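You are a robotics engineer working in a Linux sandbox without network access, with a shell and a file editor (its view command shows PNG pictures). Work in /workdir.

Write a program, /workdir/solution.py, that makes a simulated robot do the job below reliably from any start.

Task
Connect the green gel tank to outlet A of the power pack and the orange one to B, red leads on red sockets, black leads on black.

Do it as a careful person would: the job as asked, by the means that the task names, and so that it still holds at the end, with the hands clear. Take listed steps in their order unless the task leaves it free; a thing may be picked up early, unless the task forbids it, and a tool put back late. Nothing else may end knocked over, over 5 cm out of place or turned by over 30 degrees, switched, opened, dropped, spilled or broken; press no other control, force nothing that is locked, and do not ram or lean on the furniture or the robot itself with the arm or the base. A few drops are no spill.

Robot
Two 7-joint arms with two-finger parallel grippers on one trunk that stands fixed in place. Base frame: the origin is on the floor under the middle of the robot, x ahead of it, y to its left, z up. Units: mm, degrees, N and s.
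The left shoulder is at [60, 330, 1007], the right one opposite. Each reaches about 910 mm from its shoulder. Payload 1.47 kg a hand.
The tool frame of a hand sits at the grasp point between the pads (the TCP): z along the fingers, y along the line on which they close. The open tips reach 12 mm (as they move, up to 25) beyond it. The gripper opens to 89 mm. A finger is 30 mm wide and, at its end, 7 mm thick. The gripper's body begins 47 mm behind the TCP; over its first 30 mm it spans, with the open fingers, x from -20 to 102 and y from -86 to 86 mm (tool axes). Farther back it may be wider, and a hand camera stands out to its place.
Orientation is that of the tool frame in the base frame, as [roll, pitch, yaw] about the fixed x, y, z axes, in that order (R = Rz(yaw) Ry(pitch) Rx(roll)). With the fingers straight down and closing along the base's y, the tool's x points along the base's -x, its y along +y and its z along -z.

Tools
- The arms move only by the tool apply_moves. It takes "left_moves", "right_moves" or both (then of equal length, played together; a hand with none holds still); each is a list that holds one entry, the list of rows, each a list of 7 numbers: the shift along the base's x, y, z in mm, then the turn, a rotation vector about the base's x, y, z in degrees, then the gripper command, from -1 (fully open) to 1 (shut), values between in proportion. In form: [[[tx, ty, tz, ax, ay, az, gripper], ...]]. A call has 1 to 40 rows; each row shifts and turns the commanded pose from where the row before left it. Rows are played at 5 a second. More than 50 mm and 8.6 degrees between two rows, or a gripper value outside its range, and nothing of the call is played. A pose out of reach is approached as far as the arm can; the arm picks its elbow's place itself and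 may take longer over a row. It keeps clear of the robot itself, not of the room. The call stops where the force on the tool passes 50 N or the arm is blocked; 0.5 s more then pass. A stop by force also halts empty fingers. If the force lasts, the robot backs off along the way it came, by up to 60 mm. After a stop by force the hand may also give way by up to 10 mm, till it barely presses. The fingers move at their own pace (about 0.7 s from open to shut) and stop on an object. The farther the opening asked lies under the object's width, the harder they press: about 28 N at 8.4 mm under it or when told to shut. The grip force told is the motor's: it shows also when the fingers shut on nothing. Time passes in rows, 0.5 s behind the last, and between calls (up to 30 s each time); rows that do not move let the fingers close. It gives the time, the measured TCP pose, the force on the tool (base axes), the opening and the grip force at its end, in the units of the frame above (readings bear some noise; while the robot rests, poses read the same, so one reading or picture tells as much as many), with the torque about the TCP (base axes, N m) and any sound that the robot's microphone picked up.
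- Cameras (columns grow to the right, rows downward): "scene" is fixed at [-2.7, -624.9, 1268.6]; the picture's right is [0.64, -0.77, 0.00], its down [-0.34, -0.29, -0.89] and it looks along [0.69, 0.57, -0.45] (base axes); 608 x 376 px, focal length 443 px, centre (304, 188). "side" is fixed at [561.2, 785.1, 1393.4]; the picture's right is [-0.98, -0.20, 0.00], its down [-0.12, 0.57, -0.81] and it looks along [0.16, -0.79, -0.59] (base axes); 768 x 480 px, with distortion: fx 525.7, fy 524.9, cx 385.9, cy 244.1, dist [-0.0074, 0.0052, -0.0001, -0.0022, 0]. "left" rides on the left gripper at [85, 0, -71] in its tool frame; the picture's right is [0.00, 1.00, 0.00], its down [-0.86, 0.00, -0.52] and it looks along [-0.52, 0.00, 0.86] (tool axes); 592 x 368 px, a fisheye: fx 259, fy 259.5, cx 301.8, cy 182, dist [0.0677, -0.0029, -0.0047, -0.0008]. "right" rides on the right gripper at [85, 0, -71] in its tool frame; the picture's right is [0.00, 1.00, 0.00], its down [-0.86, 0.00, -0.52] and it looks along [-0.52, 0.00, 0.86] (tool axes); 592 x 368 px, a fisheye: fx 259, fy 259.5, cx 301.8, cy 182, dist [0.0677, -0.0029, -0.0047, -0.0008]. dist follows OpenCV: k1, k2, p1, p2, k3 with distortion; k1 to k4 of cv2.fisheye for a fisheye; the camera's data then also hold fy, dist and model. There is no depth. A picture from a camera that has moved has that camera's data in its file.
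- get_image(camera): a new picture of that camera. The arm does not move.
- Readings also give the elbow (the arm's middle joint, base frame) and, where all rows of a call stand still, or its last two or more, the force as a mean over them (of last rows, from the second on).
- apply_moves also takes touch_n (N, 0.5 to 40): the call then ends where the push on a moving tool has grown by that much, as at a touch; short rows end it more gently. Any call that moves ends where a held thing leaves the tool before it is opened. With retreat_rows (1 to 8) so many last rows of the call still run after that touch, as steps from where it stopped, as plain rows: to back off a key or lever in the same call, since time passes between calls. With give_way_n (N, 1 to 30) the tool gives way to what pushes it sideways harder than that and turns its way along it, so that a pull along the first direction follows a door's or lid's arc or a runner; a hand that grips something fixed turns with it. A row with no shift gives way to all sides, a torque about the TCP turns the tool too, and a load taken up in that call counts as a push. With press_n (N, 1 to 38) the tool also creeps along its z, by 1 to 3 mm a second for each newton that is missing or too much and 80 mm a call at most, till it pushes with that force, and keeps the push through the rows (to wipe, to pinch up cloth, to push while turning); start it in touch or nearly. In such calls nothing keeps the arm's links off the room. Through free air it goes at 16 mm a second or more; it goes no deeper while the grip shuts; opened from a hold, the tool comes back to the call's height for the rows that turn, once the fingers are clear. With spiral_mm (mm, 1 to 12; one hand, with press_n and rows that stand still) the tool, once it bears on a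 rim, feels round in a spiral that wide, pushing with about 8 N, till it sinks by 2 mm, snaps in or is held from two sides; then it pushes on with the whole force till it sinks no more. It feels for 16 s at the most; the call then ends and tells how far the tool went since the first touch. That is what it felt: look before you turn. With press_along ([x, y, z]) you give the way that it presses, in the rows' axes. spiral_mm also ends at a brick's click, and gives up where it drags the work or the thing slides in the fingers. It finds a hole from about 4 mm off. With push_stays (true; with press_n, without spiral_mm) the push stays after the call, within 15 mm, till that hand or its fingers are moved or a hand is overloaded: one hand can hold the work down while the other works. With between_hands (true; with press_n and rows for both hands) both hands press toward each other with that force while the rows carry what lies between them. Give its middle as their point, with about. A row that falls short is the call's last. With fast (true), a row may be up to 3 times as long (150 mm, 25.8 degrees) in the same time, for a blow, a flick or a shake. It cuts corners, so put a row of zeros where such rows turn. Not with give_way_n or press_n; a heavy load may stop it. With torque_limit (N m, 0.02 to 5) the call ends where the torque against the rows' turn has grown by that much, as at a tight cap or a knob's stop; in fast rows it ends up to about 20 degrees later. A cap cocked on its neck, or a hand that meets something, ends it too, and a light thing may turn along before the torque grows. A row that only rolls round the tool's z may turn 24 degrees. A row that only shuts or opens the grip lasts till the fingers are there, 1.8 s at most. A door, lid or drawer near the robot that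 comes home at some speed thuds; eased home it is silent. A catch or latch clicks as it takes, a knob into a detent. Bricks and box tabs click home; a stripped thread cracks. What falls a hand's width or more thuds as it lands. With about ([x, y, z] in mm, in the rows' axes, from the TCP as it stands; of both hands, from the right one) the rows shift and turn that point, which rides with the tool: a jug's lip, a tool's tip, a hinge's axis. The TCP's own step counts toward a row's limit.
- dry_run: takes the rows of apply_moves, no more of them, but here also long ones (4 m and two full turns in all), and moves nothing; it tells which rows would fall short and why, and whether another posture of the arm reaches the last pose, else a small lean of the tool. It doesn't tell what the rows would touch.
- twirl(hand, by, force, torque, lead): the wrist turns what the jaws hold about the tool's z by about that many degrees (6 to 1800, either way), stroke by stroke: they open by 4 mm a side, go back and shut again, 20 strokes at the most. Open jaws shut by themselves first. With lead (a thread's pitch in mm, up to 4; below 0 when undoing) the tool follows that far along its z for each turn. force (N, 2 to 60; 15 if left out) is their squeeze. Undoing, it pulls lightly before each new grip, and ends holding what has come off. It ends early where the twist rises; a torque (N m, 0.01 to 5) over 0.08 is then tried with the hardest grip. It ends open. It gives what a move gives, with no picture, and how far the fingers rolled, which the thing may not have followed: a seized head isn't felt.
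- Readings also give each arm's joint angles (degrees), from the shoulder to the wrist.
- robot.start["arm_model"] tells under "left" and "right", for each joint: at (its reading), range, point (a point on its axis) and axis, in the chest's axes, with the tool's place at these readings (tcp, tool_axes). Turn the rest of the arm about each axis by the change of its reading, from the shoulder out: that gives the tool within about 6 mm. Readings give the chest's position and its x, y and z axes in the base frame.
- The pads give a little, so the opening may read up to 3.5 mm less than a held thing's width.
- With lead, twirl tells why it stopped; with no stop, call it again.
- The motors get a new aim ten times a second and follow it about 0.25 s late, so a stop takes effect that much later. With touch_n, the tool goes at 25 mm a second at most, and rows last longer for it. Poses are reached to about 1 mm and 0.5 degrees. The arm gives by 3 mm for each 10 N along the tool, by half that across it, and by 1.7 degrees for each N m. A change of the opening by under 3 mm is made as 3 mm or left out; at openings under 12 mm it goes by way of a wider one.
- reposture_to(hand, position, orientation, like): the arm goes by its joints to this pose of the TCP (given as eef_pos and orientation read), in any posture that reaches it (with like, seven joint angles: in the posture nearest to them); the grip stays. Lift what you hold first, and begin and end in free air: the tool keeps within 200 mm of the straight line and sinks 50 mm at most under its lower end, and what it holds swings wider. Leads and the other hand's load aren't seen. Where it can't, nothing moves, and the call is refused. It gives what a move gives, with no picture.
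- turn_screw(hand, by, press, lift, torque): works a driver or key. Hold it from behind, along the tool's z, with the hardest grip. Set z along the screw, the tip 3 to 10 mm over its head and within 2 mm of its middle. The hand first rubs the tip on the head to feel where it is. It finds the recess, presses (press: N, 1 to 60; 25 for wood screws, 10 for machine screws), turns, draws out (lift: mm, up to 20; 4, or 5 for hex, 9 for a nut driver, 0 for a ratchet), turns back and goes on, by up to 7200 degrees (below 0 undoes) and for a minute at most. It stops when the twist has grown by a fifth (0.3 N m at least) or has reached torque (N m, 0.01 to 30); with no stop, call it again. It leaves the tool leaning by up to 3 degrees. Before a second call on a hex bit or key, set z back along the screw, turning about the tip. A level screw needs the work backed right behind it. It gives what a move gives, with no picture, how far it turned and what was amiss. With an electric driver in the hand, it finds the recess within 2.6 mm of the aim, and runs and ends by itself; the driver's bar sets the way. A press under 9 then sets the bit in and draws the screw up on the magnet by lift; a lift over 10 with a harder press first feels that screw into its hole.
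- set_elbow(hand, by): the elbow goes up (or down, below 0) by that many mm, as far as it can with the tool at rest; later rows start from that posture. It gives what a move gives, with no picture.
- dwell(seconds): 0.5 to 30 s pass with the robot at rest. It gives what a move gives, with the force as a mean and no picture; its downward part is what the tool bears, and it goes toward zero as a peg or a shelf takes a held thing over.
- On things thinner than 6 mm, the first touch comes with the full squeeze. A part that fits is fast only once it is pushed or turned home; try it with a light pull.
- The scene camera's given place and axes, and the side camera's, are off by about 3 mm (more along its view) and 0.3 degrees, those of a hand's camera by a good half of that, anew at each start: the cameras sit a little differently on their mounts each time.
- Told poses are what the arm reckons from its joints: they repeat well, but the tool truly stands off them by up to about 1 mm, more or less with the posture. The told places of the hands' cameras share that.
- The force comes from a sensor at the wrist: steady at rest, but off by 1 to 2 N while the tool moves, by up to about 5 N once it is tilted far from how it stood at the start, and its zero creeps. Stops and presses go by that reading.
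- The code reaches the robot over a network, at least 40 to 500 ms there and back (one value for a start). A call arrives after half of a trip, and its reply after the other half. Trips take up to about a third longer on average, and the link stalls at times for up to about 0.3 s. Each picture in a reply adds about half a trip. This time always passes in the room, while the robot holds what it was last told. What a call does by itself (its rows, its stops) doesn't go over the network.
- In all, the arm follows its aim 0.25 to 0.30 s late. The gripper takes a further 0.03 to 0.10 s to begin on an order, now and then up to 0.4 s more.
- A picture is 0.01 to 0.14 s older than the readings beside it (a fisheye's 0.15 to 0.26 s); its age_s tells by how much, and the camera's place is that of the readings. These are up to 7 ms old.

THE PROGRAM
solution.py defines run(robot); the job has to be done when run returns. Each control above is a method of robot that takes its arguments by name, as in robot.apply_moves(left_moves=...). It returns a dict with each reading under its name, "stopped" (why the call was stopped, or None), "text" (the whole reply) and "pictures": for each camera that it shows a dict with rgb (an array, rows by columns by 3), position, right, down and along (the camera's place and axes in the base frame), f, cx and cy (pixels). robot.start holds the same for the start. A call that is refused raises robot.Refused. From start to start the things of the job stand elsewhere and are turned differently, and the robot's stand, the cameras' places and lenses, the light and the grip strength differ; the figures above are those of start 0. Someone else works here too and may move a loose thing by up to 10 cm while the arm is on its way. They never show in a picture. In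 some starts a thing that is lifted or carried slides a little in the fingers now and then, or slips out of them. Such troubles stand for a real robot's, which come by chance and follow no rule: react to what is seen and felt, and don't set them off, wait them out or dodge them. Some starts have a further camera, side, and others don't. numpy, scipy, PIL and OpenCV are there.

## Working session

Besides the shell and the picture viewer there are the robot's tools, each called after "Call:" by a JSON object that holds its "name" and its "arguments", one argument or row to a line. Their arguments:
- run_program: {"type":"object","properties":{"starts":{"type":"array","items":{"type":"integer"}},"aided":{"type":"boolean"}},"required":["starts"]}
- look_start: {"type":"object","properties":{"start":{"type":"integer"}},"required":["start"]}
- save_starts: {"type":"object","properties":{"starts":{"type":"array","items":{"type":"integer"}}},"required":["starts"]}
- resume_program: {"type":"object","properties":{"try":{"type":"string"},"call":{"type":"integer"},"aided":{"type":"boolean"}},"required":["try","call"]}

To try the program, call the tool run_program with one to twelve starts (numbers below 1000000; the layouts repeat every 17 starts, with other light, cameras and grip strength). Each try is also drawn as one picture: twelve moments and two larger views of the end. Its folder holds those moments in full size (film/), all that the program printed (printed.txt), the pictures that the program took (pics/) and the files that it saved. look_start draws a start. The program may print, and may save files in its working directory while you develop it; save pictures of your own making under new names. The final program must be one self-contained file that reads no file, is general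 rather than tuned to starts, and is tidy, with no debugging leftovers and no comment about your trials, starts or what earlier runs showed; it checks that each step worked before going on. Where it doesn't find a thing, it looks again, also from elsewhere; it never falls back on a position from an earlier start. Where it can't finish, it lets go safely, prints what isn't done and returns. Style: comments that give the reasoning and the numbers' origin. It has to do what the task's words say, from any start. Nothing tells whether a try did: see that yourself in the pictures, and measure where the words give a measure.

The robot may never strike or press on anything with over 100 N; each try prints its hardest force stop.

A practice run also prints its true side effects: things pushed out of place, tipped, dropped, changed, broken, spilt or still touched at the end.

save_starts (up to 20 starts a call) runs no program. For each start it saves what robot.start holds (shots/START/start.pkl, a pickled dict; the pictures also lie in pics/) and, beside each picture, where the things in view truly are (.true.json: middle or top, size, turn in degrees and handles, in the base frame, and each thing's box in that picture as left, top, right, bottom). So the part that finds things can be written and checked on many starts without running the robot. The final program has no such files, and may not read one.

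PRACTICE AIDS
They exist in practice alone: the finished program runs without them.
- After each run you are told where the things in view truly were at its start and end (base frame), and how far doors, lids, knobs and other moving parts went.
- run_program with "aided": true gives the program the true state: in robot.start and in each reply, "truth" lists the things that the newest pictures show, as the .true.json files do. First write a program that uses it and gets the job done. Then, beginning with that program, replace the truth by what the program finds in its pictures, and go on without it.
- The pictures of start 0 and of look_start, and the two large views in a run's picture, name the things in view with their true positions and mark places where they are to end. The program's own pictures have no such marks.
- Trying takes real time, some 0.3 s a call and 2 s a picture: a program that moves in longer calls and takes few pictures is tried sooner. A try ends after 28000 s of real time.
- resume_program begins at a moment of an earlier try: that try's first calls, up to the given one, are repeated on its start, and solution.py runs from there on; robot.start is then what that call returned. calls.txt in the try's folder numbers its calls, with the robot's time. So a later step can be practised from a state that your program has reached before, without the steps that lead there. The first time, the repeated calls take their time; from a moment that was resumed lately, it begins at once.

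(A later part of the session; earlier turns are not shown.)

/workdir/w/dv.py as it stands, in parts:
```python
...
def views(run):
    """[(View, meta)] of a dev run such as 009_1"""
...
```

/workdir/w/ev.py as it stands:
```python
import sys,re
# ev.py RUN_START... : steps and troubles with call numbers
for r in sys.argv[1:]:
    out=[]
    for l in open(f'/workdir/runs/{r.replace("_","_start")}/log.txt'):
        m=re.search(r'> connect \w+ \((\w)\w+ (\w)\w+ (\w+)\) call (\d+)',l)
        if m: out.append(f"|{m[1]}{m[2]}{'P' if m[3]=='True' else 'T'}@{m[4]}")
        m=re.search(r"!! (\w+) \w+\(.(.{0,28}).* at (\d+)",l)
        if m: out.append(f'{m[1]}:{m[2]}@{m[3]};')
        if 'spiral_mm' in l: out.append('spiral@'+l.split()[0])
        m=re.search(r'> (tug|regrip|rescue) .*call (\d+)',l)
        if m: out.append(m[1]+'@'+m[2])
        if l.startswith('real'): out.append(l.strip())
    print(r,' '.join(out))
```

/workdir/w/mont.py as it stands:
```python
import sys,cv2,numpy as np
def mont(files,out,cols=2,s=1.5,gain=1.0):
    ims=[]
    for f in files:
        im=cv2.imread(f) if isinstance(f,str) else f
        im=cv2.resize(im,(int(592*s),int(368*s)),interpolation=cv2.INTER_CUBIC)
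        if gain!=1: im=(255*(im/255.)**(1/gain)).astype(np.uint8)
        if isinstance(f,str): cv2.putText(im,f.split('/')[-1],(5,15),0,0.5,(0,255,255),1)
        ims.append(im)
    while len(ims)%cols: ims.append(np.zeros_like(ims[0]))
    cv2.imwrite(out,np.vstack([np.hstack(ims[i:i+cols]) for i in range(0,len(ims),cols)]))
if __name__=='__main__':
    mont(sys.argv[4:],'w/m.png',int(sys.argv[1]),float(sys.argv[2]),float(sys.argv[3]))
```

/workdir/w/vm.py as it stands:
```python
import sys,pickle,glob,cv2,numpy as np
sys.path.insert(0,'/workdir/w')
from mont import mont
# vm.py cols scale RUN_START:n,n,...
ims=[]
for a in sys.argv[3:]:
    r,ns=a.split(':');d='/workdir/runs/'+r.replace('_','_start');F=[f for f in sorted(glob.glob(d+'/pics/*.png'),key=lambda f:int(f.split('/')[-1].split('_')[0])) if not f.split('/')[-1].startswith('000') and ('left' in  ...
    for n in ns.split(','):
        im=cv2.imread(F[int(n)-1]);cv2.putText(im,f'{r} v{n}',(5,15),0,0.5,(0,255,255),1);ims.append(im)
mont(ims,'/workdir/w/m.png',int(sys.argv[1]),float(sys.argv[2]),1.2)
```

```bash
cd /workdir && sed -n 1,420p src/50_worker.py
```

```text
# --------------------------------------------------------------------------------------- the job

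class Worker:
    """A hand and its share of the job: the tank and the two leads on its side of the pack."""

    TANK_ROLL = 55      # the fingers point this far inward at a post, clear of the arm's line
    WATCHING = (0, 20, 0)       # pitched like this, the camera looks nearly straight down
    HOVER = 25          # from nearer than this the pin hides the socket's ring
    HEEL = np.array([-14, 0, FINGERTIP])        # the fingertips' lower edge when they lean

    def __init__(self, hand, bench):
        self.hand, self.bench = hand, bench
        self.outward = hand.side * Y
        self.tank_name = None
        self.helper = None
        self.failed_spots = []
        self.edge = None        # how far outward the bare table goes
        self.rest = None        # the wrench in free air, just before this hand bears on something
        self.idle = None        # the force reading of the empty hand at home

    @property
    def tank(self):
        return self.bench.tanks[self.tank_name]

    @property
    def lengthwise(self):
        """The heading of the tank's far end."""
        return wrap(2 * self.tank.heading) / 2

    def beside(self, ahead, aside, height):
        """A place counted from the tank's middle: along it, outward from it, up from the table."""
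        return self.bench.level(self.tank.at + ahead * toward(self.lengthwise)
                                + aside * toward(self.lengthwise + 90 * self.hand.side), height)

    def lifted(self, height):
        """The place over the hand's present one that is at least this high."""
        hand = self.hand
        return hand.within_reach([*hand.tcp[:2], max(hand.tcp[2], self.bench.table + height)], hand.angles)

    # --------------------------------------------------------------------------------- looking

    def home_pose(self):
        """Beside the pack and over the leads: from there the camera sees all of its side."""
        if self.bench.pack is None:
            return self.hand.chest + [540, 0, 30] + 320 * self.outward, self.WATCHING
        return self.bench.level(self.bench.pack.at - 175 * X + 320 * self.outward, 290), self.WATCHING

    def go_home(self):
        hand, (at, angles) = self.hand, self.home_pose()
        if norm(hand.tcp - at) > 5 or norm(hand.angles - angles) > 1:
            above = hand.within_reach([*hand.tcp[:2], max(hand.tcp[2], at[2] - 50)], hand.angles)
            # Pitching down before rolling back keeps the tool off the forearm's line, where the
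            # wrist would flip.
            lowered = (hand.angles[0], min(hand.angles[1], 40), hand.angles[2])
            try:
                hand.go((above, None), ((2 * above + at) / 3, lowered), (at, angles))
            except Trouble:
                hand.unwind(at, angles)
        joints = hand.read('joint angles')
        if max(abs(joints[2]), abs(joints[4])) > 30 or abs(joints[6]) > 60:
            hand.unwind(at, angles)

    def check_camera(self):
        """Pitched by 36 deg the camera sees the fingertips against the light table under them."""
        hand = self.hand
        for ahead in (115, 175):
            hand.go((self.home_pose()[0] + ahead * X, (0, 36, 0)))
            score, shift = find_camera_shift(hand.look(), float(hand.read('gripper_width')))
            if score > 0.4 and norm(shift) < 7:
                hand.camera_shift = shift
                break
        self.go_home()

    def feel_height(self):
        """Takes the table's height from a touch on the pack's top, which is sure to be bare."""
        hand, bench = self.hand, self.bench
        self.watch_pack()
        at = bench.level(bench.pack.at - 40 * X + 55 * self.outward, PACK_TOP + FINGERTIP)
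        hand.go((at + 90 * UP, (0, 0, 0)), (at + 25 * UP, None))
        if hand.feel(at - 12 * UP, step=2):
            bench.table += hand.tcp[2] - at[2]
        self.go_home()

    def watch_pack(self):
        self.go_home()
        at, angles = self.home_pose()
        for nearer in (0, 70, 130):
            if nearer:
                self.hand.go((at + nearer * (X / 2 - self.outward), angles))
            if self.bench.track_pack(self.hand.look()):
                break

    def overviews(self):
        """Yields views of this side: from home, then from other places."""
        self.go_home()
        self.idle = self.hand.wrench[:3]
        home, angles = self.home_pose()
        for ahead, aside in ((0, 0), (140, 40), (-30, 100), (10, -170)):
            if ahead:
                self.hand.go((home + ahead * X + aside * self.outward, angles))
            view = self.hand.look()
            self.bench.track_tank(view, self.tank_name)
            self.bench.track_pack(view)
            yield view

    def plugs_in(self, view, height):
        """The free plugs on this side that lie on the table (height 0), a lid or the pack.

        Plugs score about 1; things beyond the table's edge that look like one reach 0.75."""
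        bench = self.bench
        middle = bench.level(view.tcp + 120 * X, height + PLUG_RADIUS)
        return [plug for plug in bench.free_plugs(view, middle, (260, 330))
                if (plug.at - bench.pack.at) @ self.outward > -PACK_HALF[1]
                and (plug.at @ self.outward < self.edge + 15 or plug.score > 0.9)
                and (not height or bench.clearance(plug.at[None] - 8 * UP) < 0)]

    def size_up(self):
        """Notes where the table ends, and gives the leads' colours in the order to take them.

        The lead next to the tank goes first, so that the other is not drawn across it."""
        view = next(self.overviews())
        start = self.beside(0, 100, 0)
        self.edge = start @ self.outward + find_edge(view, start, self.outward)
        plugs = [plug for plug in self.plugs_in(view, 0) if plug.score > 0.6]
        inner = min(plugs, key=lambda plug: plug.at @ self.outward, default=None)
        return ('black', 'red') if inner and inner.colour == 'black' else ('red', 'black')

    def bare_spot(self, view, colour):
        """A place beside the tank that is clear of all plugs and of the other colour's lead."""
        chart = Chart(view, self.beside(0, 190, 3), (130, 110), 1)
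        red = cv2.dilate(np.uint8(excess(chart.red, chart.green) > 0.15), np.ones((5, 5))) > 0
        other = (chart.darkness(35) > 0.35) & (red != (colour == 'red'))
        clutter = cv2.GaussianBlur(np.float32(other), (0, 0), 10)
        plugs = self.plugs_in(view, 0)

        def cost(spot):
            return (chart.read(clutter, patch((-35, 45), (-15, 15), 1, 3), Pose(spot, 0))
                    + sum(np.all(np.abs(plug.at - spot)[:2] < (70, 35)) for plug in plugs)
                    + 5 * (spot @ self.outward > self.edge - 50)
                    + norm(spot - self.beside(-50, 165, 3)) / 3000)

        # From 125 mm on, the open fingers clear the tank whichever way the plug comes to lie.
        return min((self.beside(ahead, aside, 3) for ahead in (-50, -10) for aside in range(125, 251, 5)),
                   key=cost)

    # ---------------------------------------------------------------------------- taking a plug

    def grasp_pose(self, plug):
        """TCP and angles for a plug, and the room that they leave.

        Beside a tank the hand leans away about the plug's axis; past 20 deg the lower finger
        would stand on the table with the plug out of the jaws."""
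        heading = wrap(plug.heading, self.hand.bearing(plug.at))
        corners = [(GRIP_BACK + x, y * (SNUG / 2 + 7), FINGERTIP) for x in (-15, 15) for y in (-1, 1)]
        options = []
        for pitch in (plug.tilt, 0):
            for roll in sorted(range(-20, 21, 2), key=abs):
                angles = (heading, pitch, roll)
                axes = tool_axes(angles)
                depth = (lying_height(plug.tilt) + np.min(corners @ axes[2])) / axes[2, 2]
                at = plug.at - axes @ [-GRIP_BACK, 0, depth]
                room = self.bench.room(at, angles) if self.hand.reaches(at, angles) else -9
                options.append((at, angles, min(room, 4)))
        return max(options, key=lambda option: option[2])

    def failures_at(self, point):
        return sum(norm((point - spot)[:2]) < 15 for spot in self.failed_spots)

    def spot_plug(self, colour):
        """The handiest free plug of this colour.

        The lead's other plug gets dragged a little, so the one that is left should be the one with
        more room: farther from the tank, and from the table's edge beyond."""
        def cost(plug):
            _, (_, _, roll), room = self.grasp_pose(plug)
            return (-min(abs((plug.at - self.tank.at) @ self.outward - 190), 120) + 500 * plug.crowd
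                    + 30 * (4 - room) + 10 * max(abs(roll) - 14, 0)
                    + 1000 * max(0.9 - plug.score, 0) + 120 * self.failures_at(plug.at))

        found = []
        for view in self.overviews():
            for height in (0, LID_TOP, PACK_TOP):
                found += [plug for plug in self.plugs_in(view, height) if plug.colour == colour]
                if any(plug.score > 0.7 and not self.failures_at(plug.at) for plug in found):
                    return min(found, key=cost)
        self.go_home()
        if not found:
            raise Trouble(f'no free {colour} plug was found')
        return min(found, key=cost)

    def view_plug(self, plug, aside, above):
        """A view from `aside` mm to the left of a plug's line."""
        hand = self.hand
        angles = (wrap(plug.heading, hand.bearing(plug.at)), 0, 0)
        at = plug.at + tool_axes(angles) @ [-25, -aside, -above]
        while self.bench.room(at, angles) < 20:
            at[2] += 10
        hand.go((hand.within_reach(at, angles), angles))
        return hand.look()

    def look_down(self, plug):
        """A view from above a plug, and the plug as that view shows it."""
        for _ in range(2):
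            top = self.view_plug(plug, 0, 115)
            seen = [other for other in self.bench.free_plugs(top, plug.at, (130, 130))
                    if other.colour == plug.colour]
            if not seen:
                raise Trouble('the plug is not where it was seen')
            guess, plug = plug, same_plug(seen, plug.at)
            if norm(plug.at - guess.at) < 25:
                break
        return top, plug

    def look_aside(self, top, plug):
        """The plug with its height and tilt, from a second view 40 deg aside.

        A plug lies tilted when its cable rises right behind it."""
        bench, left = self.bench, toward(plug.heading + 90)
        # The side away from the tank and toward the robot is tried first.
        for aside in np.array([130, 95, -130, -95]) * (1 if left @ (self.outward - X) > 0 else -1):
            eye = plug.at + aside * left + 165 * UP
            # Other furniture may stand beyond the table's edge.
            if eye @ self.outward > max(self.edge + 40, plug.at @ self.outward) or bench.hides(plug.at, eye):
                continue
            fitted = fit_plug((top, self.view_plug(plug, aside, 95)), plug)
            if fitted and fitted.at[2] > bench.table - 3:
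                # A cable that sinks to the table makes a level plug read up to 5 deg low, and one
                # that runs beside it may give a tilt at which it would stick deep in the table.
                if -9 < fitted.tilt < 3.5 or fitted.at[2] < bench.table + lying_height(fitted.tilt) - 9:
                    fitted = fitted._replace(tilt=0)
                # Lying on the table, it is at a height that is known better than it is seen.
                lying = bench.level(fitted.at, lying_height(fitted.tilt))
                return fitted._replace(at=top.onto(fitted.at, lying, UP)) \
                    if fitted.at[2] < lying[2] + 5 else fitted
        raise Trouble('two views of the plug do not agree')

    def straddle(self, at, angles):
        """Brings the open fingers down on both sides of a plug.

        A fingertip may stand on a cable, which lies 4 mm high.  If it meets another plug, 8 mm or
        more, the fingers come down farther along and push that one away as they slide back."""
        hand, down = self.hand, tool_axes(angles)[:, 2]
        hand.go((at - 75 * down, angles))
        for shift in np.outer((0, 35, -35, 55, -55), toward(angles[0])):
            start = at + shift
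            if self.bench.room(start, angles) < 0 or not hand.reaches(start, angles):
                continue
            hand.go((start - 30 * down, None), step=20)
            if not hand.feel(start - 14 * down):
                hand.feel(start + 6 * down, step=2)
            if (start - hand.tcp) @ down < 5.5:
                if shift.any():
                    hand.go((hand.tcp - 2 * down, None))
                    hand.feel(hand.tcp - shift, newtons=5, step=3)
                    hand.feel(at + 6 * down, step=2)
                return
            hand.go((start - 30 * down, None), step=20)
        raise Trouble('the fingers did not come down beside the plug')

    def grasp(self, plug):
        """Takes the plug and lifts it; tells whether it sits deep and square enough."""
        hand = self.hand
        at, angles, room = self.grasp_pose(plug)
        if room < 0:
            raise Trouble('there is no room for the fingers at the plug')
        along, _, down = tool_axes(angles).T
        self.straddle(at, angles)
        # With the jaws nearly shut, a finger that leans or stood on a cable may get lower.
        if (plug.at - hand.tcp) @ down > 21:
            hand.go((hand.tcp - 1.5 * down, None))
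            hand.grip(SNUG)
            hand.feel(at + 6 * down, step=2)
        depth = (plug.at - hand.tcp) @ down + 0.5
        if depth > FINGERTIP + 1:
            raise Trouble('the fingertips stand too high for the plug')
        hand.grip(0)
        if not hand.holds_plug():
            raise Trouble('the fingers shut on no plug')
        hand.tip = np.array([-GRIP_BACK - TIP_TO_MIDDLE, 0, min(depth, FINGERTIP)])
        # Giving toward the cable keeps a lead that lies taut from pulling on its tank.
        hand.go((hand.tcp - 6 * down, None),
                (hand.within_reach(hand.tcp - 40 * down + 15 * along, angles), None), step=10)
        # A lean of the hand cures a pin that points down by up to 10 deg.
        return self.see_tip(hand.look(), 9) and hand.askew > -10.7 and depth < FINGERTIP - 0.5

    def see_tip(self, view, within):
        """Notes where the held pin's tip is and how it points; tells whether it was seen."""
        hand = self.hand
        if not hand.holds_plug():
            raise Trouble('the plug has slipped out')
        score, tip, length = find_tip(view, hand.tip, within)
        # A pin gives 0.11 to 0.25, anything else under 0.06; against the green lid it is as faint.
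        if score < (0.04 if norm(tip - hand.tip) < 2 else 0.085):
            return False
        # The barrel hides all but 10.5 mm of a square pin, and 0.45 less for each degree upward.
        hand.tip, hand.askew = tip, (length - 10.5) / 0.45
        return True

    def fetch_out(self, plug):
        """Draws a plug that lies along a wall out into the open; gives where it is to be sought.

        It is pinched by its two ends, for which the fingers need no gap between it and the wall."""
        hand, bench = self.hand, self.bench
        heading = max(range(360), key=lambda heading: bench.clearance(plug.at[None] + 10 * toward(heading)))
        angles, way = (wrap(heading, hand.bearing(plug.at)), 0, 0), toward(heading)
        # Up to 12 mm off its middle, a pad still covers the pin.
        spots = (plug.at + shift * way + 30 * UP for shift in range(13))
        at = next((at for at in spots if bench.room(at, angles) > 1.5 and hand.reaches(at, angles)), None)
        if at is None:
            raise Trouble('there is no room for the fingers at the plug')
        hand.opening = 2 * TIP_TO_MIDDLE + 12
        try:
            hand.go((hand.within_reach(at + 10 * way + 110 * UP, angles), angles), (at + 5 * UP, None), step=20)
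            hand.feel(at - 22 * UP, step=2)
            hand.go((hand.tcp + 2.5 * UP, None))        # by that much the fingertips sink as they close
            # One finger may ride up the sleeve, with up to 10 N, till it meets the barrel.
            hand.grip(44)
            hand.feel(hand.tcp + 4 * UP + 55 * way, newtons=14, step=10)
        finally:
            hand.grip(2 * TIP_TO_MIDDLE + 12)
            hand.go((hand.within_reach(hand.tcp + 110 * UP, hand.angles), None), step=20)
            hand.opening = JAWS
        return plug._replace(at=plug.at + 55 * way)

    def pick_up(self, plug):
        try:
            top, plug = self.look_down(plug)
            for _ in range(3):
                if self.grasp_pose(plug)[2] < 1:
                    top, plug = self.look_down(self.fetch_out(plug))
            plug = self.look_aside(top, plug)
            if not self.grasp(plug):
                raise Trouble('the plug sits badly in the fingers')
        except Trouble:
            self.failed_spots.append(plug.at)
            raise

    def lay_out(self, colour):
        """Brings the held plug to a bare spot, pin first, so that its cable trails flat behind it.

        If the lead catches on the way, the hand stays where it is."""
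        hand, level = self.hand, self.bench.level
        home, angles = self.home_pose()
        if hand.holds_plug() and hand.haul(
                (self.lifted(170), None),
                (self.beside(-60, 150, 190), (0, *self.level_out()[1:])),
                (level(home, 210), angles)):
            spot = self.bare_spot(hand.look(), colour)
            start = hand.within_reach(level(spot + 130 * X, 50), (0, 0, 0))
            if hand.haul((start + 50 * UP, (0, 0, 0))):
                hand.feel(start, step=10)
                hand.feel(level(spot, 45), newtons=2.5, step=10)

    def let_go(self):
        """Sets a held plug down on whatever lies under the hand, and backs off with open jaws."""
        hand = self.hand
        if hand.holds_plug():
            upright = (hand.angles[0], 0, 0)
            with suppress(Trouble):
                hand.go((hand.within_reach(hand.tcp, upright), upright))
                hand.feel(self.bench.level(hand.tcp, FINGERTIP - 5), newtons=6)
        if hand.opening == 0:
            hand.grip(max(JAWS, hand.read('gripper_width') + 10))
        hand.go((hand.within_reach(hand.tcp - 50 * hand.axes[:, 2], hand.angles), None), step=15)
        hand.opening = JAWS

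    # -------------------------------------------------------------------------------- carrying

    def plugging_pose(self, socket, gap):
        """TCP and angles that put the pin's tip `gap` in front of a socket."""
        hand, (mouth, inward) = self.hand, self.bench.mouth(socket)

        def pose(gap, *angles):
            return mouth - gap * inward - tool_axes(angles) @ hand.tip, angles

        if not socket.on_pack:
            return pose(gap, 0, 90, -self.TANK_ROLL * hand.side)
        # Each degree of roll about the pin adds 2.5 mm of reach; some has to be left for a lean.
        heading, rolls = self.bench.pack.heading - 180 * hand.side, hand.side * np.arange(0, 20, 5)
        roll = next((roll for roll in rolls if hand.reaches(*pose(-PIN, heading, 8, roll))), rolls[-1])
        return pose(gap, heading, 0, roll)

    def draw_out(self):
        """Draws the lead out from under the tank's far corner; tells whether it came free.

        A tank that stands on a cable turns freely about its opposite foot, so the pull goes along
        that diagonal.  Up to 3.5 N free a pinched cable; one that lies round the foot would lift
        the tank at 5 N."""
        hand = self.hand
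        way = [hand.within_reach(self.beside(*place), self.WATCHING) for place in
               ((0, 85, 60), (60, 82, 85), (110, 80, 110), (165, 92, 150), (165, 92, 215))]
        hand.haul((way[0], self.WATCHING))
        for goal in way[1:]:
            for point in np.linspace(hand.tcp, goal, int(norm(goal - hand.tcp) / 15) + 2)[1:]:
                hand.go((point, self.WATCHING), step=8)
                if norm(hand.wrench[:3] - self.idle) > 4.3:
                    hand.go((self.beside(60, 85, 70), None), step=12)
                    return False
        return True

    @contextmanager
    def tipping(self, owner):
        """Holds the other worker's tank by its near post, tipped by 10 deg onto its inner feet."""
        hand, angles = self.hand, (owner.lengthwise, 30, 0)     # clear of a plug that is in the post

        def over_post(height):
            heel = owner.beside(-POST_ALONG['red'] - 10, 0, LID_TOP + height)
            return heel - tool_axes(angles) @ self.HEEL

        hand.opening = 44
        try:
            hand.go((hand.within_reach(over_post(200), angles), angles))
            self.bench.track_tank(hand.look(), owner.tank_name)
            hand.go((over_post(45) - 25 * X, None), (over_post(25), None), step=20)
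            hand.feel(over_post(-6), step=2)
            if abs(hand.tcp - over_post(0))[2] > 6:
                raise Trouble('the fingers did not come down beside the post')
            hand.go((hand.tcp + 2 * UP, None))
            hand.grip(0)
```

```bash
cd /workdir && sed -n 420,810p src/50_worker.py
```

```text
            hand.grip(0)
            if not 21 < hand.read('gripper_width') < 31:        # a post is 26 mm wide
                raise Trouble('the fingers shut on no post')
            turn = 10 * owner.hand.side * toward(owner.lengthwise)
            lever = hand.tcp - owner.beside(0, -FEET_ASIDE, 0)
            # The arm gives 5 mm under its share of the tank's weight.
            step = np.r_[Rotation.from_rotvec(turn, degrees=True).apply(lever) - lever + 5 * UP, turn] / 8
            hand.play([step] * 8)
            try:
                yield
            finally:
                hand.play([-step] * 8)
        finally:
            hand.grip(44)
            hand.go((hand.tcp - 70 * hand.axes[:, 2], None), step=15)
            hand.opening = JAWS
            self.go_home()

    def unhook(self):
        """Pulls the lead away, low and aslant, while the other hand holds the tank's foot off it."""
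        hand, angles = self.hand, (self.lengthwise - 40 * self.hand.side, 0, 0)
        # Half a lead comes taut 200 mm from the foot; 90 more draw its bend out from under the tank.
        hand.haul((self.beside(-45, 180, 50), angles))
        with self.helper.tipping(self):
            hand.haul((self.beside(-110, 245, 50), None))

    def lift_off(self):
        """Lifts the plug with some give toward its cable, and frees a lead that runs to the tank."""
        hand, bench = self.hand, self.bench
        abreast = (hand.tcp - self.tank.at) @ self.outward > 75
        # A lead of 470 mm lies in a U, so it runs on straight for half of that.
        leg = bench.level(hand.tcp, 0) + np.outer(range(0, 240, 10), toward(hand.angles[0]))
        if not (abreast and abs(hand.angles[0]) < 45 and bench.clearance(leg) < 20):
            # Elsewhere than abreast of the tank it goes high enough to clear the seated plugs.
            hand.haul((hand.within_reach(self.lifted(110 if abreast else 170) + 30 * X, hand.angles), None))
        elif not self.draw_out():
            self.unhook()
            if not self.draw_out():
                raise Trouble('the lead stays hooked under the tank')

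    def hoist(self, ahead, aside, top):
        """Lifts the lead from beyond a corner of the tank; tells whether it came up freely.

        A lead that lies round a corner catches under the lid's rim when pulled any other way."""
        return self.hand.haul(*(self.hand.reaching(self.beside(ahead, aside, height)) for height in (200, top)))

    def level_out(self):
        """Pitches down before any roll is undone, or the wrist would flip on the forearm's line."""
        heading, pitch, roll = self.hand.angles
        return heading, min(pitch, 20), roll

    def come_over(self, socket):
        """Takes a fresh look at the tank from beside it and goes over the post; False if caught."""
        hand, roll = self.hand, -self.TANK_ROLL * self.hand.side

        def near(angles):
            at = self.plugging_pose(socket, 70)[0] + 110 * self.outward
            return hand.within_reach(self.bench.level(at, 180), angles), angles

        if hand.angles[1] > 50 and not hand.haul(near(hand.angles), near(self.level_out())) \
                or not hand.haul(near(self.WATCHING)):
            return False
        self.bench.track_tank(hand.look(), socket.tank)
        for pose in (*(near((0, pitch, roll)) for pitch in (20, 50, 80)), self.plugging_pose(socket, 70)):
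            if not hand.haul(pose):
                return False
            hand.raise_elbow()
        return True

    def carry_to_tank(self, socket):
        for corner in (None, (170, 85), (100, 170)):
            if (not corner or self.hoist(*corner, 260)) and self.come_over(socket):
                return
            self.hand.go((None, self.level_out()))
        raise Trouble('the lead stays caught')

    def carry_to_pack(self, socket):
        """Lifts the lead until it hangs free, from each corner in turn, and brings it across.

        A lead that is linked with the other one never hangs free, so a second round stays low."""
        hand, level = self.hand, self.bench.level
        for top, corner in product((370, 260), ((120, 130), (150, -70), (30, -120), (-150, 130))):
            front = self.beside(-90, 75, top - 30)
            if self.hoist(*corner, top) and hand.haul((front, (0, 0, 0))):
                break
            # Toward the post the cable goes slack.
            hand.go((level((3 * hand.tcp + self.tank.at) / 4, 210), None), step=15)
        else:
            raise Trouble('the lead stays caught')
        at, angles = self.plugging_pose(socket, 55)
        if not hand.haul((front - 20 * UP, (angles[0] * 0.75, 0, 0)),
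                         (hand.within_reach(level(at, 190), angles), angles)):
            raise Trouble('the lead caught on the way to the pack')

    def approach(self, socket):
        """Comes to hover before the socket; gives the view from there and the hole in it."""
        hand, bench = self.hand, self.bench
        for attempt in range(3):
            if socket.on_pack:
                self.helper.watch_pack()
            elif attempt and not self.come_over(socket):
                break
            # At the pack the hand comes down farther out, so the slack falls before the face.
            at, angles = self.plugging_pose(socket, self.HOVER + 20 * socket.on_pack)
            hand.go(([*at[:2], hand.tcp[2]], angles), step=20)
            if not hand.feel(at, newtons=4, step=10):
                found = self.aim(socket, bench.mouth(socket)[0])
                if found:
                    return found
            hand.go((bench.level(hand.tcp, 170), None), step=15)
        raise Trouble('the socket was not found')

    def view_with_pin(self, inward):
        """A view in which the pin's tip is found; backing off changes what lies behind it.

        The cable's pull may have tipped the plug in the jaws: 10 deg show as a shift of 13 mm."""
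        hand = self.hand
        for _ in range(3):
            view = hand.look()
            if self.see_tip(view, 16):
                return view
            hand.go((hand.tcp - 6 * inward, None))
        raise Trouble('the pin is not seen between the fingers')

    def aim(self, socket, guess):
        """Hovers before a hole until it is seen straight ahead; gives that view and the hole.

        The gap between the fingers shows only 5 mm to each side, so the hand sweeps sideways."""
        hand, inward = self.hand, self.bench.mouth(socket)[1]
        square = tool_axes(hand.angles)
        for hole in guess + np.outer((0, 7, -7, 14, -14), square[:, 1]):
            for _ in range(3):
                at = hole - self.HOVER * inward - square @ hand.tip
                if norm(at - hand.tcp) > 2:
                    hand.go((at, None), step=6)
                view = self.view_with_pin(inward)
                score, seen, colour = find_hole(view, hole, inward)
                if score < 0.1 or colour != socket.colour:
                    break
                if norm(seen - hole) < 5:
                    return view, seen
                hole = seen
        return None

    # ------------------------------------------------------------------------------ plugging in

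    def hold_pack(self, socket):
        """Presses the pack down and forward: alone it slides at 12 N, less than a plug takes.

        The hand leans back toward its own side, behind the middle, to leave room for the other.
        Within 50 mm of the socket's line the two arms would meet when the other hand leans."""
        hand, bench = self.hand, self.bench
        angles, back = (-55 * hand.side, 40, 0), toward(bench.pack.heading)
        aside = max(0, 55 - abs(SOCKET_LEFT[socket[:2]])) * self.outward
        at = bench.level(bench.pack.at + 20 * back + aside, PACK_TOP) - tool_axes(angles) @ self.HEEL
        hand.opening = 0
        self.rest = None
        hand.go((at + 120 * UP, angles), (at + 30 * UP, None))
        self.rest = hand.wrench
        if not hand.feel(at - 10 * UP, step=3):
            raise Trouble('the top of the pack was not felt')
        # An arm that has given by 35 mm counts as blocked, which limits the push far out.
        push = -32 * UP - 12 * back
        push *= min(1, 30 / norm(hand.compliance()[:3, :3] @ push))
        for share in (0.5, 1):
            hand.bear(share * push, self.HEEL, self.rest)
        hand.press(push, push_stays=True)

    def release_pack(self):
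        hand = self.hand
        if self.rest is not None:
            hand.unload(self.HEEL, self.rest)
        hand.opening = JAWS
        self.go_home()

    def depth(self, hole, inward):
        return (self.hand.tcp + self.hand.axes @ self.hand.tip - hole) @ inward

    def enter(self, view, hole, inward):
        """Brings the pin 4 mm into its socket; gives the hole."""
        hand = self.hand
        hand.link.snapped, self.rest = False, hand.wrench
        square = tool_axes(hand.angles)

        def before(point, gap):
            return point - gap * inward - square @ hand.tip

        # A touch 6 mm beside the hole tells how far the face is, which one picture cannot.
        beside = hole + 6 * square[:, 1]
        hand.go((before(beside, 10), None), step=8)
        if not hand.feel(before(beside, -25), newtons=2.5, step=1.5):
            raise Trouble('the pin met no face beside the socket')
        hole = view.onto(hole, hand.tcp + hand.axes @ hand.tip, inward)
        # The joints' play shows when they turn back, so the aim is trimmed on the way in.
        hand.go((before(beside, 4), None), (before(hole, 9), None), step=4)
        for gap in (5.5, 2.5):
            hand.go((before(hole, gap), None))
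        self.rest = hand.wrench
        hand.feel(before(hole, -5), newtons=4, step=1.5)
        # A pin that points up by 7 deg or more jams right in the mouth.
        hand.lean = min(hand.askew - 2, 8) if hand.askew > 5 else 0
        for push in (3, 5, 7):
            if self.depth(hole, inward) < 3.5:
                hand.bear(push * inward, hand.tip, self.rest, inward)
        if self.depth(hole, inward) < 3.5:
            hand.press(8 * inward, spiral_mm=5)
            hand.bear(4 * inward, hand.tip, self.rest, inward)
        if self.depth(hole, inward) < 3.5:
            hand.unload(hand.tip, self.rest)
            raise Trouble('the pin missed the socket')
        return hole

    def push_home(self, hole, inward):
        """Pushes no harder than it takes, 4 N more at each stall, till the plug snaps in.

        Only the snap tells: a pin that jams in a pack that gives seems to go as deep."""
        hand = self.hand
        push, advance, depth = 3, 2.5, self.depth(hole, inward)
        # A socket takes a pin that is up to 3.5 deg askew.
        leans = sorted((lean for lean in range(-8, 9, 4) if abs(lean - hand.lean) > 2),
                       key=lambda lean: abs(lean - hand.askew))
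        while not hand.link.snapped and push < (42 if depth > 8.8 else 24) and depth < PIN + 6:
            if hand.bear(push * inward, hand.tip, self.rest, advance * inward):
                break
            before, depth = depth, self.depth(hole, inward)
            if depth > before + 0.7 and (self.rest - hand.wrench)[:3] @ inward < push + 2:
                advance = 2.5
            elif depth < 8.8 and push > 10 and leans:
                # The spring only begins at 10 mm; a stall before that means that the pin is askew.
                hand.lean, push, advance = leans.pop(0), 3, 0.5
            else:
                push, advance = push + 4, 0.5
        hand.unload(hand.tip, self.rest)
        return hand.link.snapped

    def seat(self, socket, hole):
        """Pushes a plug home and lets go of it."""
        try:
            if socket.on_pack:
                self.helper.hold_pack(socket)
            if not self.push_home(hole, self.bench.mouth(socket)[1]):
                raise Trouble('the plug did not snap in')
            self.bench.seated.add(socket)
            self.hand.grip(JAWS)
        finally:
            if socket.on_pack:
                self.helper.release_pack()

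    def back_out(self, hole, inward):
        """Draws the pin out with 6 N, half of what would drag the pack along; False if it sticks."""
        hand = self.hand
        for _ in range(8):      # a pin that is free comes 4 mm each time
            depth = self.depth(hole, inward)
            if depth < 3.5:
                hand.go((hand.tcp - (depth + self.HOVER) * inward, None), step=4)
                return True
            hand.bear(-6 * inward, hand.tip, self.rest)
        hand.unload(hand.tip, self.rest)
        return False

    def grip_anew(self, socket, hole):
        """Takes a deep, square hold of a plug that sticks part way in; gives where the hole is now.

        The socket's spring holds it 10 to 15 mm in.  A push of over 26 N may have squeezed it out
        past the fingertips, or turned the pack under the other hand so that the pin binds."""
        hand, bench = self.hand, self.bench
        hand.grip(JAWS)
        if socket.on_pack:
            offset = hole - bench.mouth(socket)[0]
            self.helper.watch_pack()
            hole = bench.mouth(socket)[0] + offset
        hand.tip, hand.askew = np.array([-GRIP_BACK - TIP_TO_MIDDLE, 0, FINGERTIP - PLUG_RADIUS]), 0
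        angles = self.plugging_pose(socket, 0)[1]
        at = hole + 11 * bench.mouth(socket)[1] - tool_axes(angles) @ hand.tip
        hand.travel([(at, angles)], 5, touch_n=3)
        hand.grip(0)
        if not hand.holds_plug():
            raise Trouble('the plug has slipped out')
        return hole

    def plug_in(self, socket):
        """Tries four times.  A plug that will then go neither in nor out is left where it is."""
        hand, bench, stuck = self.hand, self.bench, False
        for _ in range(4):
            if stuck:
                hole = self.grip_anew(socket, hole)
            else:
                view, hole = self.approach(socket)
            inward = bench.mouth(socket)[1]
            try:
                if not stuck:
                    hole = self.enter(view, hole, inward)
                self.seat(socket, hole)
            except Trouble as trouble:
                print(f'{describe(socket)}: {trouble}')
            if socket in bench.seated:
                return
            stuck = not (hand.holds_plug() and self.back_out(hole, inward))
        if not (stuck and hand.holds_plug()):
            raise Trouble('the plug would not go in')
        hand.grip(JAWS)
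        bench.seated.add(socket)
        bench.part_way.add(socket)

    def withdraw(self, socket):
        """Draws the open fingers straight back off the plug, then out from under its cable."""
        hand, level = self.hand, self.bench.level
        back = -hand.axes[:, 2]
        hand.go((hand.tcp + 45 * back - 4 * self.bench.mouth(socket)[1], None), step=12)
        clear = level(hand.tcp, 200) if socket.on_pack else level(hand.tcp + 80 * back, 170)
        if not hand.haul((hand.within_reach(clear, hand.angles), None)):
            raise Trouble('a lead hangs on the fingers')
        hand.raise_elbow()
        self.go_home()

    def connect(self, socket):
        """Fills one socket, starting again from the table whenever a step fails."""
        self.failed_spots = []
        for _ in range(5):
            try:
                self.pick_up(self.spot_plug(socket.colour))
                self.lift_off()
                (self.carry_to_pack if socket.on_pack else self.carry_to_tank)(socket)
                self.plug_in(socket)
                self.withdraw(socket)
            except Trouble as trouble:
                print(f'{describe(socket)}: {trouble}')
                self.recover(socket.colour)
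            if socket in self.bench.seated:
                return

    def recover(self, colour):
        """Lays down what the hand holds and clears it; a step that fails holds up no later one."""
        for _ in range(2):
            for step in (lambda: self.lay_out(colour), self.let_go, self.go_home):
                try:
                    step()
                except Trouble as trouble:
                    print(f'While clearing the {self.hand.name} hand: {trouble}')
            if self.hand.opening:
                return

    def wire_tank(self):
        """Goes through both leads twice: a plug that was hemmed in may be free the second time."""
        for colour in 2 * self.size_up():
            post, outlet = (Socket(self.tank_name, colour, on_pack) for on_pack in (False, True))
            if post not in self.bench.seated:
                self.connect(post)
            if post in self.bench.seated and outlet not in self.bench.seated:
                self.connect(outlet)


def get_ready(workers, bench):
    """Sets the hands beside the work, checks their cameras and finds the bench's things."""
    def survey(shifts):
        for shift in shifts:
            for worker in workers:
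                at, angles = worker.home_pose()
                worker.hand.go((at + shift, angles))
            names = bench.survey([worker.hand.look() for worker in workers])
            if names:
                for worker, name in zip(workers, names):
                    worker.tank_name = name
                return True
        return False

    for worker in workers:
        x, _, z = worker.hand.tcp
        worker.hand.go(([x, worker.home_pose()[0][1], z + 20], None))
    if not survey(((0, 0, 0), (60, 0, 40), (-60, 80, 40), (0, -80, 40), (0, 80, 0))):
        raise Trouble('the tanks and the pack were not all found')
    for worker in workers:
        worker.check_camera()
    survey(((0, 0, 0), (-40, 0, 20)))
    min(workers, key=lambda worker: norm(worker.hand.shoulder - bench.pack.at)).feel_height()


def run(robot):
    link, bench = Link(robot), Bench()
    workers = [Worker(Hand(link, name), bench) for name in ('left', 'right')]
    workers[0].helper, workers[1].helper = workers[::-1]
    try:
        get_ready(workers, bench)
        for worker in sorted(workers, key=lambda worker: worker.tank_name):
            worker.wire_tank()
    except Trouble as trouble:
        print(f'Stopped: {trouble}.')
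    missing = [describe(socket) for place in SOCKET_LEFT for on_pack in (False, True)
               if (socket := Socket(*place, on_pack)) not in bench.seated - bench.part_way]
    print('Not done: ' + '; '.join(missing) + '.' if missing else 'All eight plugs are in.')
```

```bash
cd /workdir && python3 w/vm.py 2 1.25 057_187007:57,59
```

```text
(no output)
```

View /workdir/w/m.png

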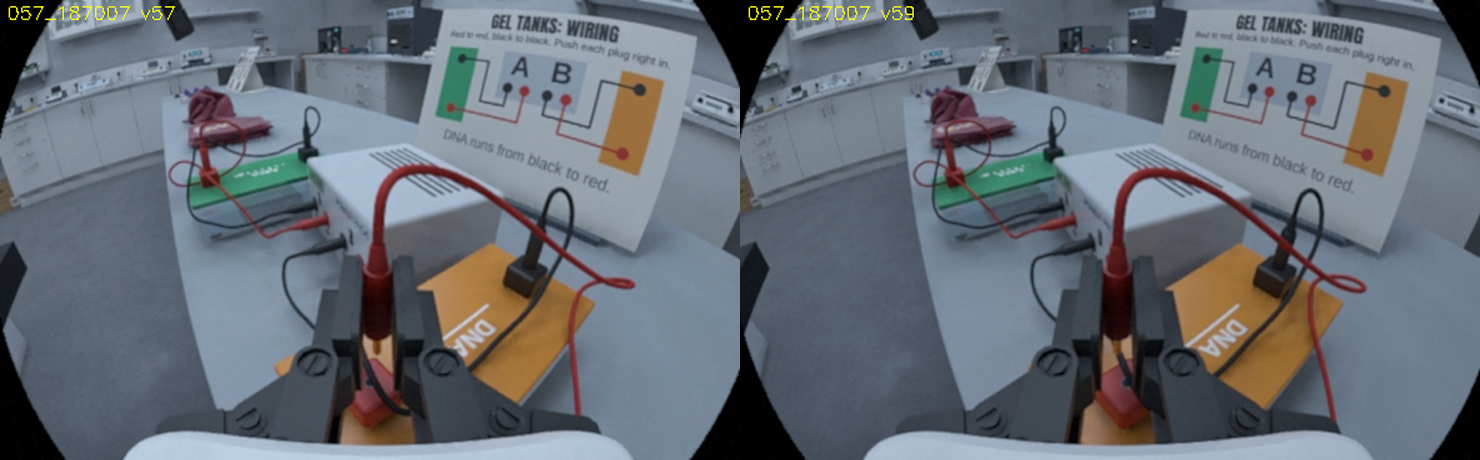

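```bash
cd /workdir && cat w/dv.py w/vm.py w/res2.py w/ed.py && cat w/dev.py && cat w/spoil.py
```

```text
import sys,pickle,glob,numpy as np,cv2,time
exec(open('/workdir/src/10_head.py').read()+open('/workdir/src/20_see.py').read())
def mount_of(s,h):
    p=s['pictures'][h];R=Rotation.from_euler('xyz',s[h+'_orientation'],degrees=True).as_matrix()
    return R.T@(p['position']-np.array(s[h+'_eef_pos'])),R.T@np.column_stack([p[k] for k in('right','down','along')])
def view(f,w):
    r=pickle.load(open(f,'rb'));h=list(r['pictures'])[0];st=int(f.split('_start')[1].split('/')[0])%17
    return View(r['pictures'][h],mount_of(pickle.load(open(f'/workdir/shots/{st}/start.pkl','rb')),h),np.zeros(3),w),r['truth']
def show(ch,g=1): return np.clip(np.dstack([ch.blue,ch.green,ch.red])*g,0,255).astype(np.uint8)
import json
def views(run):
    """[(View, meta)] of a dev run such as 009_1"""
    d='/workdir/runs/'+run.replace('_','_start');M=pickle.load(open(d+'/views.pkl','rb'))
    F=[f for f in sorted(glob.glob(d+'/pics/*.png'),key=lambda f:int(f.split('/')[-1].split('_')[0])) if not f.split('/')[-1].startswith('000') and ('left' in f or 'right' in f)]
    F=F[len(F)-len(M):]
    def get(n):
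        m=M[n-1];f=F[n-1];p=json.load(open(f[:-4]+'.json'));p['rgb']=cv2.imread(f)[:,:,::-1]
        return View(p,m['mount'],m['shift'],m['width']),m
    return get,M
import sys,pickle,glob,cv2,numpy as np
sys.path.insert(0,'/workdir/w')
from mont import mont
# vm.py cols scale RUN_START:n,n,...
ims=[]
for a in sys.argv[3:]:
    r,ns=a.split(':');d='/workdir/runs/'+r.replace('_','_start');F=[f for f in sorted(glob.glob(d+'/pics/*.png'),key=lambda f:int(f.split('/')[-1].split('_')[0])) if not f.split('/')[-1].startswith('000') and ('left' in f or 'right' in f)]
    for n in ns.split(','):
        im=cv2.imread(F[int(n)-1]);cv2.putText(im,f'{r} v{n}',(5,15),0,0.5,(0,255,255),1);ims.append(im)
mont(ims,'/workdir/w/m.png',int(sys.argv[1]),float(sys.argv[2]),1.2)
# res2.py RUN_START CALL 'code' [RUN_START CALL 'code' ...] -> one dev build for several resumes, chosen by the robot's time
import sys,pickle,subprocess
A=sys.argv[1:];out="\ndef _run(robot):\n    t = robot.start['t']\n"
for r,c,code in zip(A[::3],A[1::3],A[2::3]):
    d='/workdir/runs/'+r.replace('_','_start');st=pickle.load(open(d+'/states.pkl','rb'))[int(c)]
    t=[float(l.split()[1]) for l in open(d+'/calls.txt') if l.split()[0]==c][0]
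    code='\n'.join('        '+l for l in code.split('\n'))
    out+=f"    if abs(t - {t}) < 0.7:\n        _S['calls'] = {c}\n        W, bench = _restore(robot, {st!r})\n{code}\n        return\n"
open('/workdir/w/extra.py','w').write(out+"    print('no state for', t)\n")
subprocess.run(['/workdir/mk.sh','w/extra.py'])
class Ed:
    def __init__(s,n): s.p='/workdir/src/'+n; s.s=open(s.p).read()
    def rep(s,a,b):
        assert s.s.count(a)==1,(s.s.count(a),a); s.s=s.s.replace(a,b)
    def between(s,a,b,new):
        assert s.s.count(a)==1,(s.s.count(a),a)
        i=s.s.index(a); j=s.s.index(b,i) if b else len(s.s); s.s=s.s[:i]+new+s.s[j:]
    def save(s): open(s.p,'w').write(s.s)


# ======== development logging (never in the final build) ========
import pickle as _pk, time as _time, traceback as _tb, base64 as _b64
np.set_printoptions(precision=1, suppress=True, linewidth=250)
_log = open('log.txt', 'w', buffering=1)
_S = {'n': 0, 'calls': 0, 'truth': None, 'depth': 0, 'views': [], 'states': {}, 'W': []}
def _f(x):
    if isinstance(x, (Hand,)): return x.name
    if isinstance(x, (Worker,)): return x.hand.name
    if isinstance(x, (Bench,)): return ''
    if isinstance(x, View): return 'v%d' % x.n
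    if isinstance(x, (float, np.floating)): return '%.2f' % x
    if isinstance(x, np.ndarray): return str(x).replace('  ', ' ')
    if isinstance(x, (tuple, list)): return '(' + ' '.join(_f(y) for y in x) + ')'
    return str(x)
def _w(*a): _log.write(' ' * _S['depth'] + ' '.join(_f(x) for x in a) + '\n')
def _plain(x):
    if isinstance(x, (np.ndarray, np.generic)): return ('A', x.tolist())
    if isinstance(x, tuple) and hasattr(x, '_fields'): return ('N', type(x).__name__, [_plain(y) for y in x])
    if isinstance(x, dict): return ('D', {k: _plain(v) for k, v in x.items()})
    if isinstance(x, (tuple, list, set)): return ('L', type(x).__name__, [_plain(y) for y in x])
    return ('V', x)
def _back(x):
    if x[0] == 'A': return np.array(x[1]) if isinstance(x[1], list) else x[1]
    if x[0] == 'N': return globals()[x[1]](*[_back(y) for y in x[2]])
    if x[0] == 'D': return {k: _back(v) for k, v in x[1].items()}
    if x[0] == 'L': return {'tuple': tuple, 'list': list, 'set': set}[x[1]](_back(y) for y in x[2])
    return x[1]
def _state(w):
    W = sorted([w, w.helper], key=lambda w: w.hand.name)
    keep = lambda o, skip: {k: v for k, v in vars(o).items() if k not in skip}
    _S['states'][_S['calls']] = _plain(dict(bench=keep(w.bench, ()), hands=[keep(w.hand, ('link',)) for w in W], workers=[keep(w, ('hand', 'bench', 'helper')) for w in W]))
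    _pk.dump(_S['states'], open('states.pkl', 'wb'))
def _restore(robot, st):
    st = _back(st); link = Link(robot); bench = Bench(); vars(bench).update(st['bench']); W = []
    for h, w in zip(st['hands'], st['workers']):
        hand = Hand.__new__(Hand); vars(hand).update(h); hand.link = link
        k = Worker(hand, bench); vars(k).update(w); W.append(k)
    W[0].helper, W[1].helper = W[::-1]
    return W, bench
def _wrap(owner, name, enter=False):
    fn = getattr(owner, name) if owner else globals()[name]
    def g(*a, **k):
        if enter:
            _w('>', name, *a, 'call', _S['calls']); _S['depth'] += 1
            if isinstance(a[0], Worker): _state(a[0])
        try:
            r = fn(*a, **k)
        except Exception as e:
            if not getattr(e, 'seen', 0):
                e.seen = 1; _w('!!', name, repr(e), 'at', _S['calls'], '' if isinstance(e, Trouble) else _tb.format_exc())
            raise
        finally:
            if enter: _S['depth'] -= 1
        if not enter:
            if not (name == 'find_plugs' and len(a) > 3 and a[2] == (70, 70)): _w('=', name, *a, '->', r)
        elif r is not None: _w('<', name, r)
        return r
    if owner: setattr(owner, name, g)
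    else: globals()[name] = g
for _n in [n for n in list(globals()) if n.startswith('find_')] + ['fit_plug']: _wrap(None, _n)
for _n in 'wire_tank size_up draw_out unhook lift_off shift_tank come_over hoist lay_out let_go straddle connect pick_up spot_plug look_down look_aside grip_anew back_out plug_in grasp carry_to_tank carry_to_pack approach hold_pack release_pack enter push_home put_down withdraw recover feel_height lanes tug regrip free_spot inspect rescue fetch_out'.split():
    if hasattr(Worker, _n): _wrap(Worker, _n, True)
_re = Hand.raise_elbow
def _r2(self):
    a = self.read('elbow'); n = _S['calls']; _re(self)
    if n != _S['calls']: _w('e%d' % _S['calls'], a, self.read('elbow'), self.tcp, np.round(self.read('joint angles')).astype(int), self.link.reply['stopped'])
Hand.raise_elbow = _r2
_wrap(Hand, 'unwind'); _wrap(Hand, 'haul'); _wrap(Worker, 'bare_spot')
_play, _look = Hand.play, Hand.look
def _p(self, steps, **o):
    r = _play(self, steps, **o); L = self.link.reply; ot = 'right' if self.name == 'left' else 'left'; F = np.array(L[ot + '_wrist_force'])
    _w('m%d' % _S['calls'], self.name[0], 't%.0f' % L['t'], len(steps), self.tcp, 'F', self.wrench[:3], 'w', '%.1f' % self.read('gripper_width'), *(['O', F, np.array(L[ot + '_eef_pos'])] if norm(F) > 12 else []), 'J', np.round(self.read('joint angles')).astype(int), *[k for k in o if k in ('spiral_mm', 'push_stays')], 'lean%d' % self.lean if self.lean else '', 'TOUCH' if 'changed by' in (L['stopped'] or '') else (L['stopped'] or '')[:120], L.get('heard') or '')
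    return r
def _l(self):
    v = _look(self); _S['n'] += 1; v.n = _S['n']
    _S['views'].append(dict(n=v.n, hand=self.name, mount=self.mount, shift=self.camera_shift, width=float(self.read('gripper_width')), truth=_S['truth'], tip=self.tip, call=_S['calls']))
    _pk.dump(_S['views'], open('views.pkl', 'wb'))
    T = _S['truth'] or []
    _w('v%d' % v.n, self.name, *[(t['name'][0], np.array(t['centre']).astype(int), int(t['yaw']), int(t['tilt'])) for t in T if 'plug' in t['name'] and norm(t['centre'] - v.tcp) < 420])
    if self.holds_plug():
        P = [t for t in T if 'plug' in t['name']]
        if P:
            t = min(P, key=lambda t: norm(t['centre'] - v.tcp)); _w('  held truth centre in tool', v.tool.T @ (t['centre'] - v.tcp), 'tilt', t['tilt'])
    return v
Hand.play, Hand.look = _p, _l
class _R:
    def __init__(s, r): s.r = r; s.start = r.start; s.Refused = r.Refused
    def __getattr__(s, n):
        def g(**k):
            _S['calls'] += 1; r = getattr(s.r, n)(**k)
            if n == 'get_image': _S['truth'] = r.pop('truth', None)
            else: r.pop('truth', None)
            return r
        return g
_run = run
def run(robot):
    t = _time.time()
    try: _run(_R(robot))
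    except Exception: _w(_tb.format_exc()); print(_tb.format_exc()[-600:])
    _w('real', _time.time() - t)

# ---- test only: spoil the first push at every socket
_seen = set(); _seat = Worker.seat; _bear = Hand.bear
def _seat2(self, socket, hole):
    if socket in _seen: return _seat(self, socket, hole)
    _seen.add(socket); inward = self.bench.mouth(socket)[1]
    if socket.on_pack:
        # no hold at all: the pack slides away at 12 N
        _w('SPOIL no hold', socket)
        if self.push_home(hole, inward):
            self.bench.seated.add(socket); self.hand.grip(JAWS); return
    elif socket.colour == 'black':
        _w('SPOIL weak push', socket)
        for push in (4, 6, 8, 10):
            if not self.hand.link.snapped: self.hand.bear(push * inward, self.hand.tip, self.rest, 1.5 * inward)
        self.hand.unload(self.hand.tip, self.rest)
        if self.hand.link.snapped:
            self.bench.seated.add(socket); self.hand.grip(JAWS); return
    raise Trouble('spoiled')
Worker.seat = _seat2
```

```bash
cd /workdir && cat > w/z.py <<'EOF'
import sys;sys.path.insert(0,'w')
from dv import *
from mont import mont
get,M=views('057_187007')
ims=[]
for n in (57,59,58,63):
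    v,m=get(n); im=np.clip(v.rgb[:,:,::-1]*1.5,0,255).astype(np.uint8)[230:360,235:375]
    ims.append(cv2.resize(im,None,fx=3,fy=3,interpolation=cv2.INTER_CUBIC))
for n in (56,62):
    v,m=get(n); im=np.clip(v.rgb[:,:,::-1]*1.3,0,255).astype(np.uint8)[:,60:532]
    ims.append(im)
a=np.hstack(ims[:4]); b=np.hstack([cv2.resize(i,(840,655)) for i in ims[4:]])
cv2.imwrite('w/m.png',np.vstack([a,b]))
EOF
python3 w/z.py; python3 w/ev.py 057_187007 | head -60
```

```text
057_187007 |grT@22 |grP@77 |gbT@171 |gbP@237 |obT@311 |obP@376 |orT@421 approach:the socket was not found')@492; approach:the socket was not found')@586; approach:the socket was not found')@669; approach:the socket was not found')@754; approach:the socket was not found')@837; |orT@849 approach:the socket was not found')@927; approach:the socket was not found')@1033; approach:the socket was not found')@1116; approach:the socket was not found')@1200; spot_plug:no free red plug was found')@1220; real 4676.42
```

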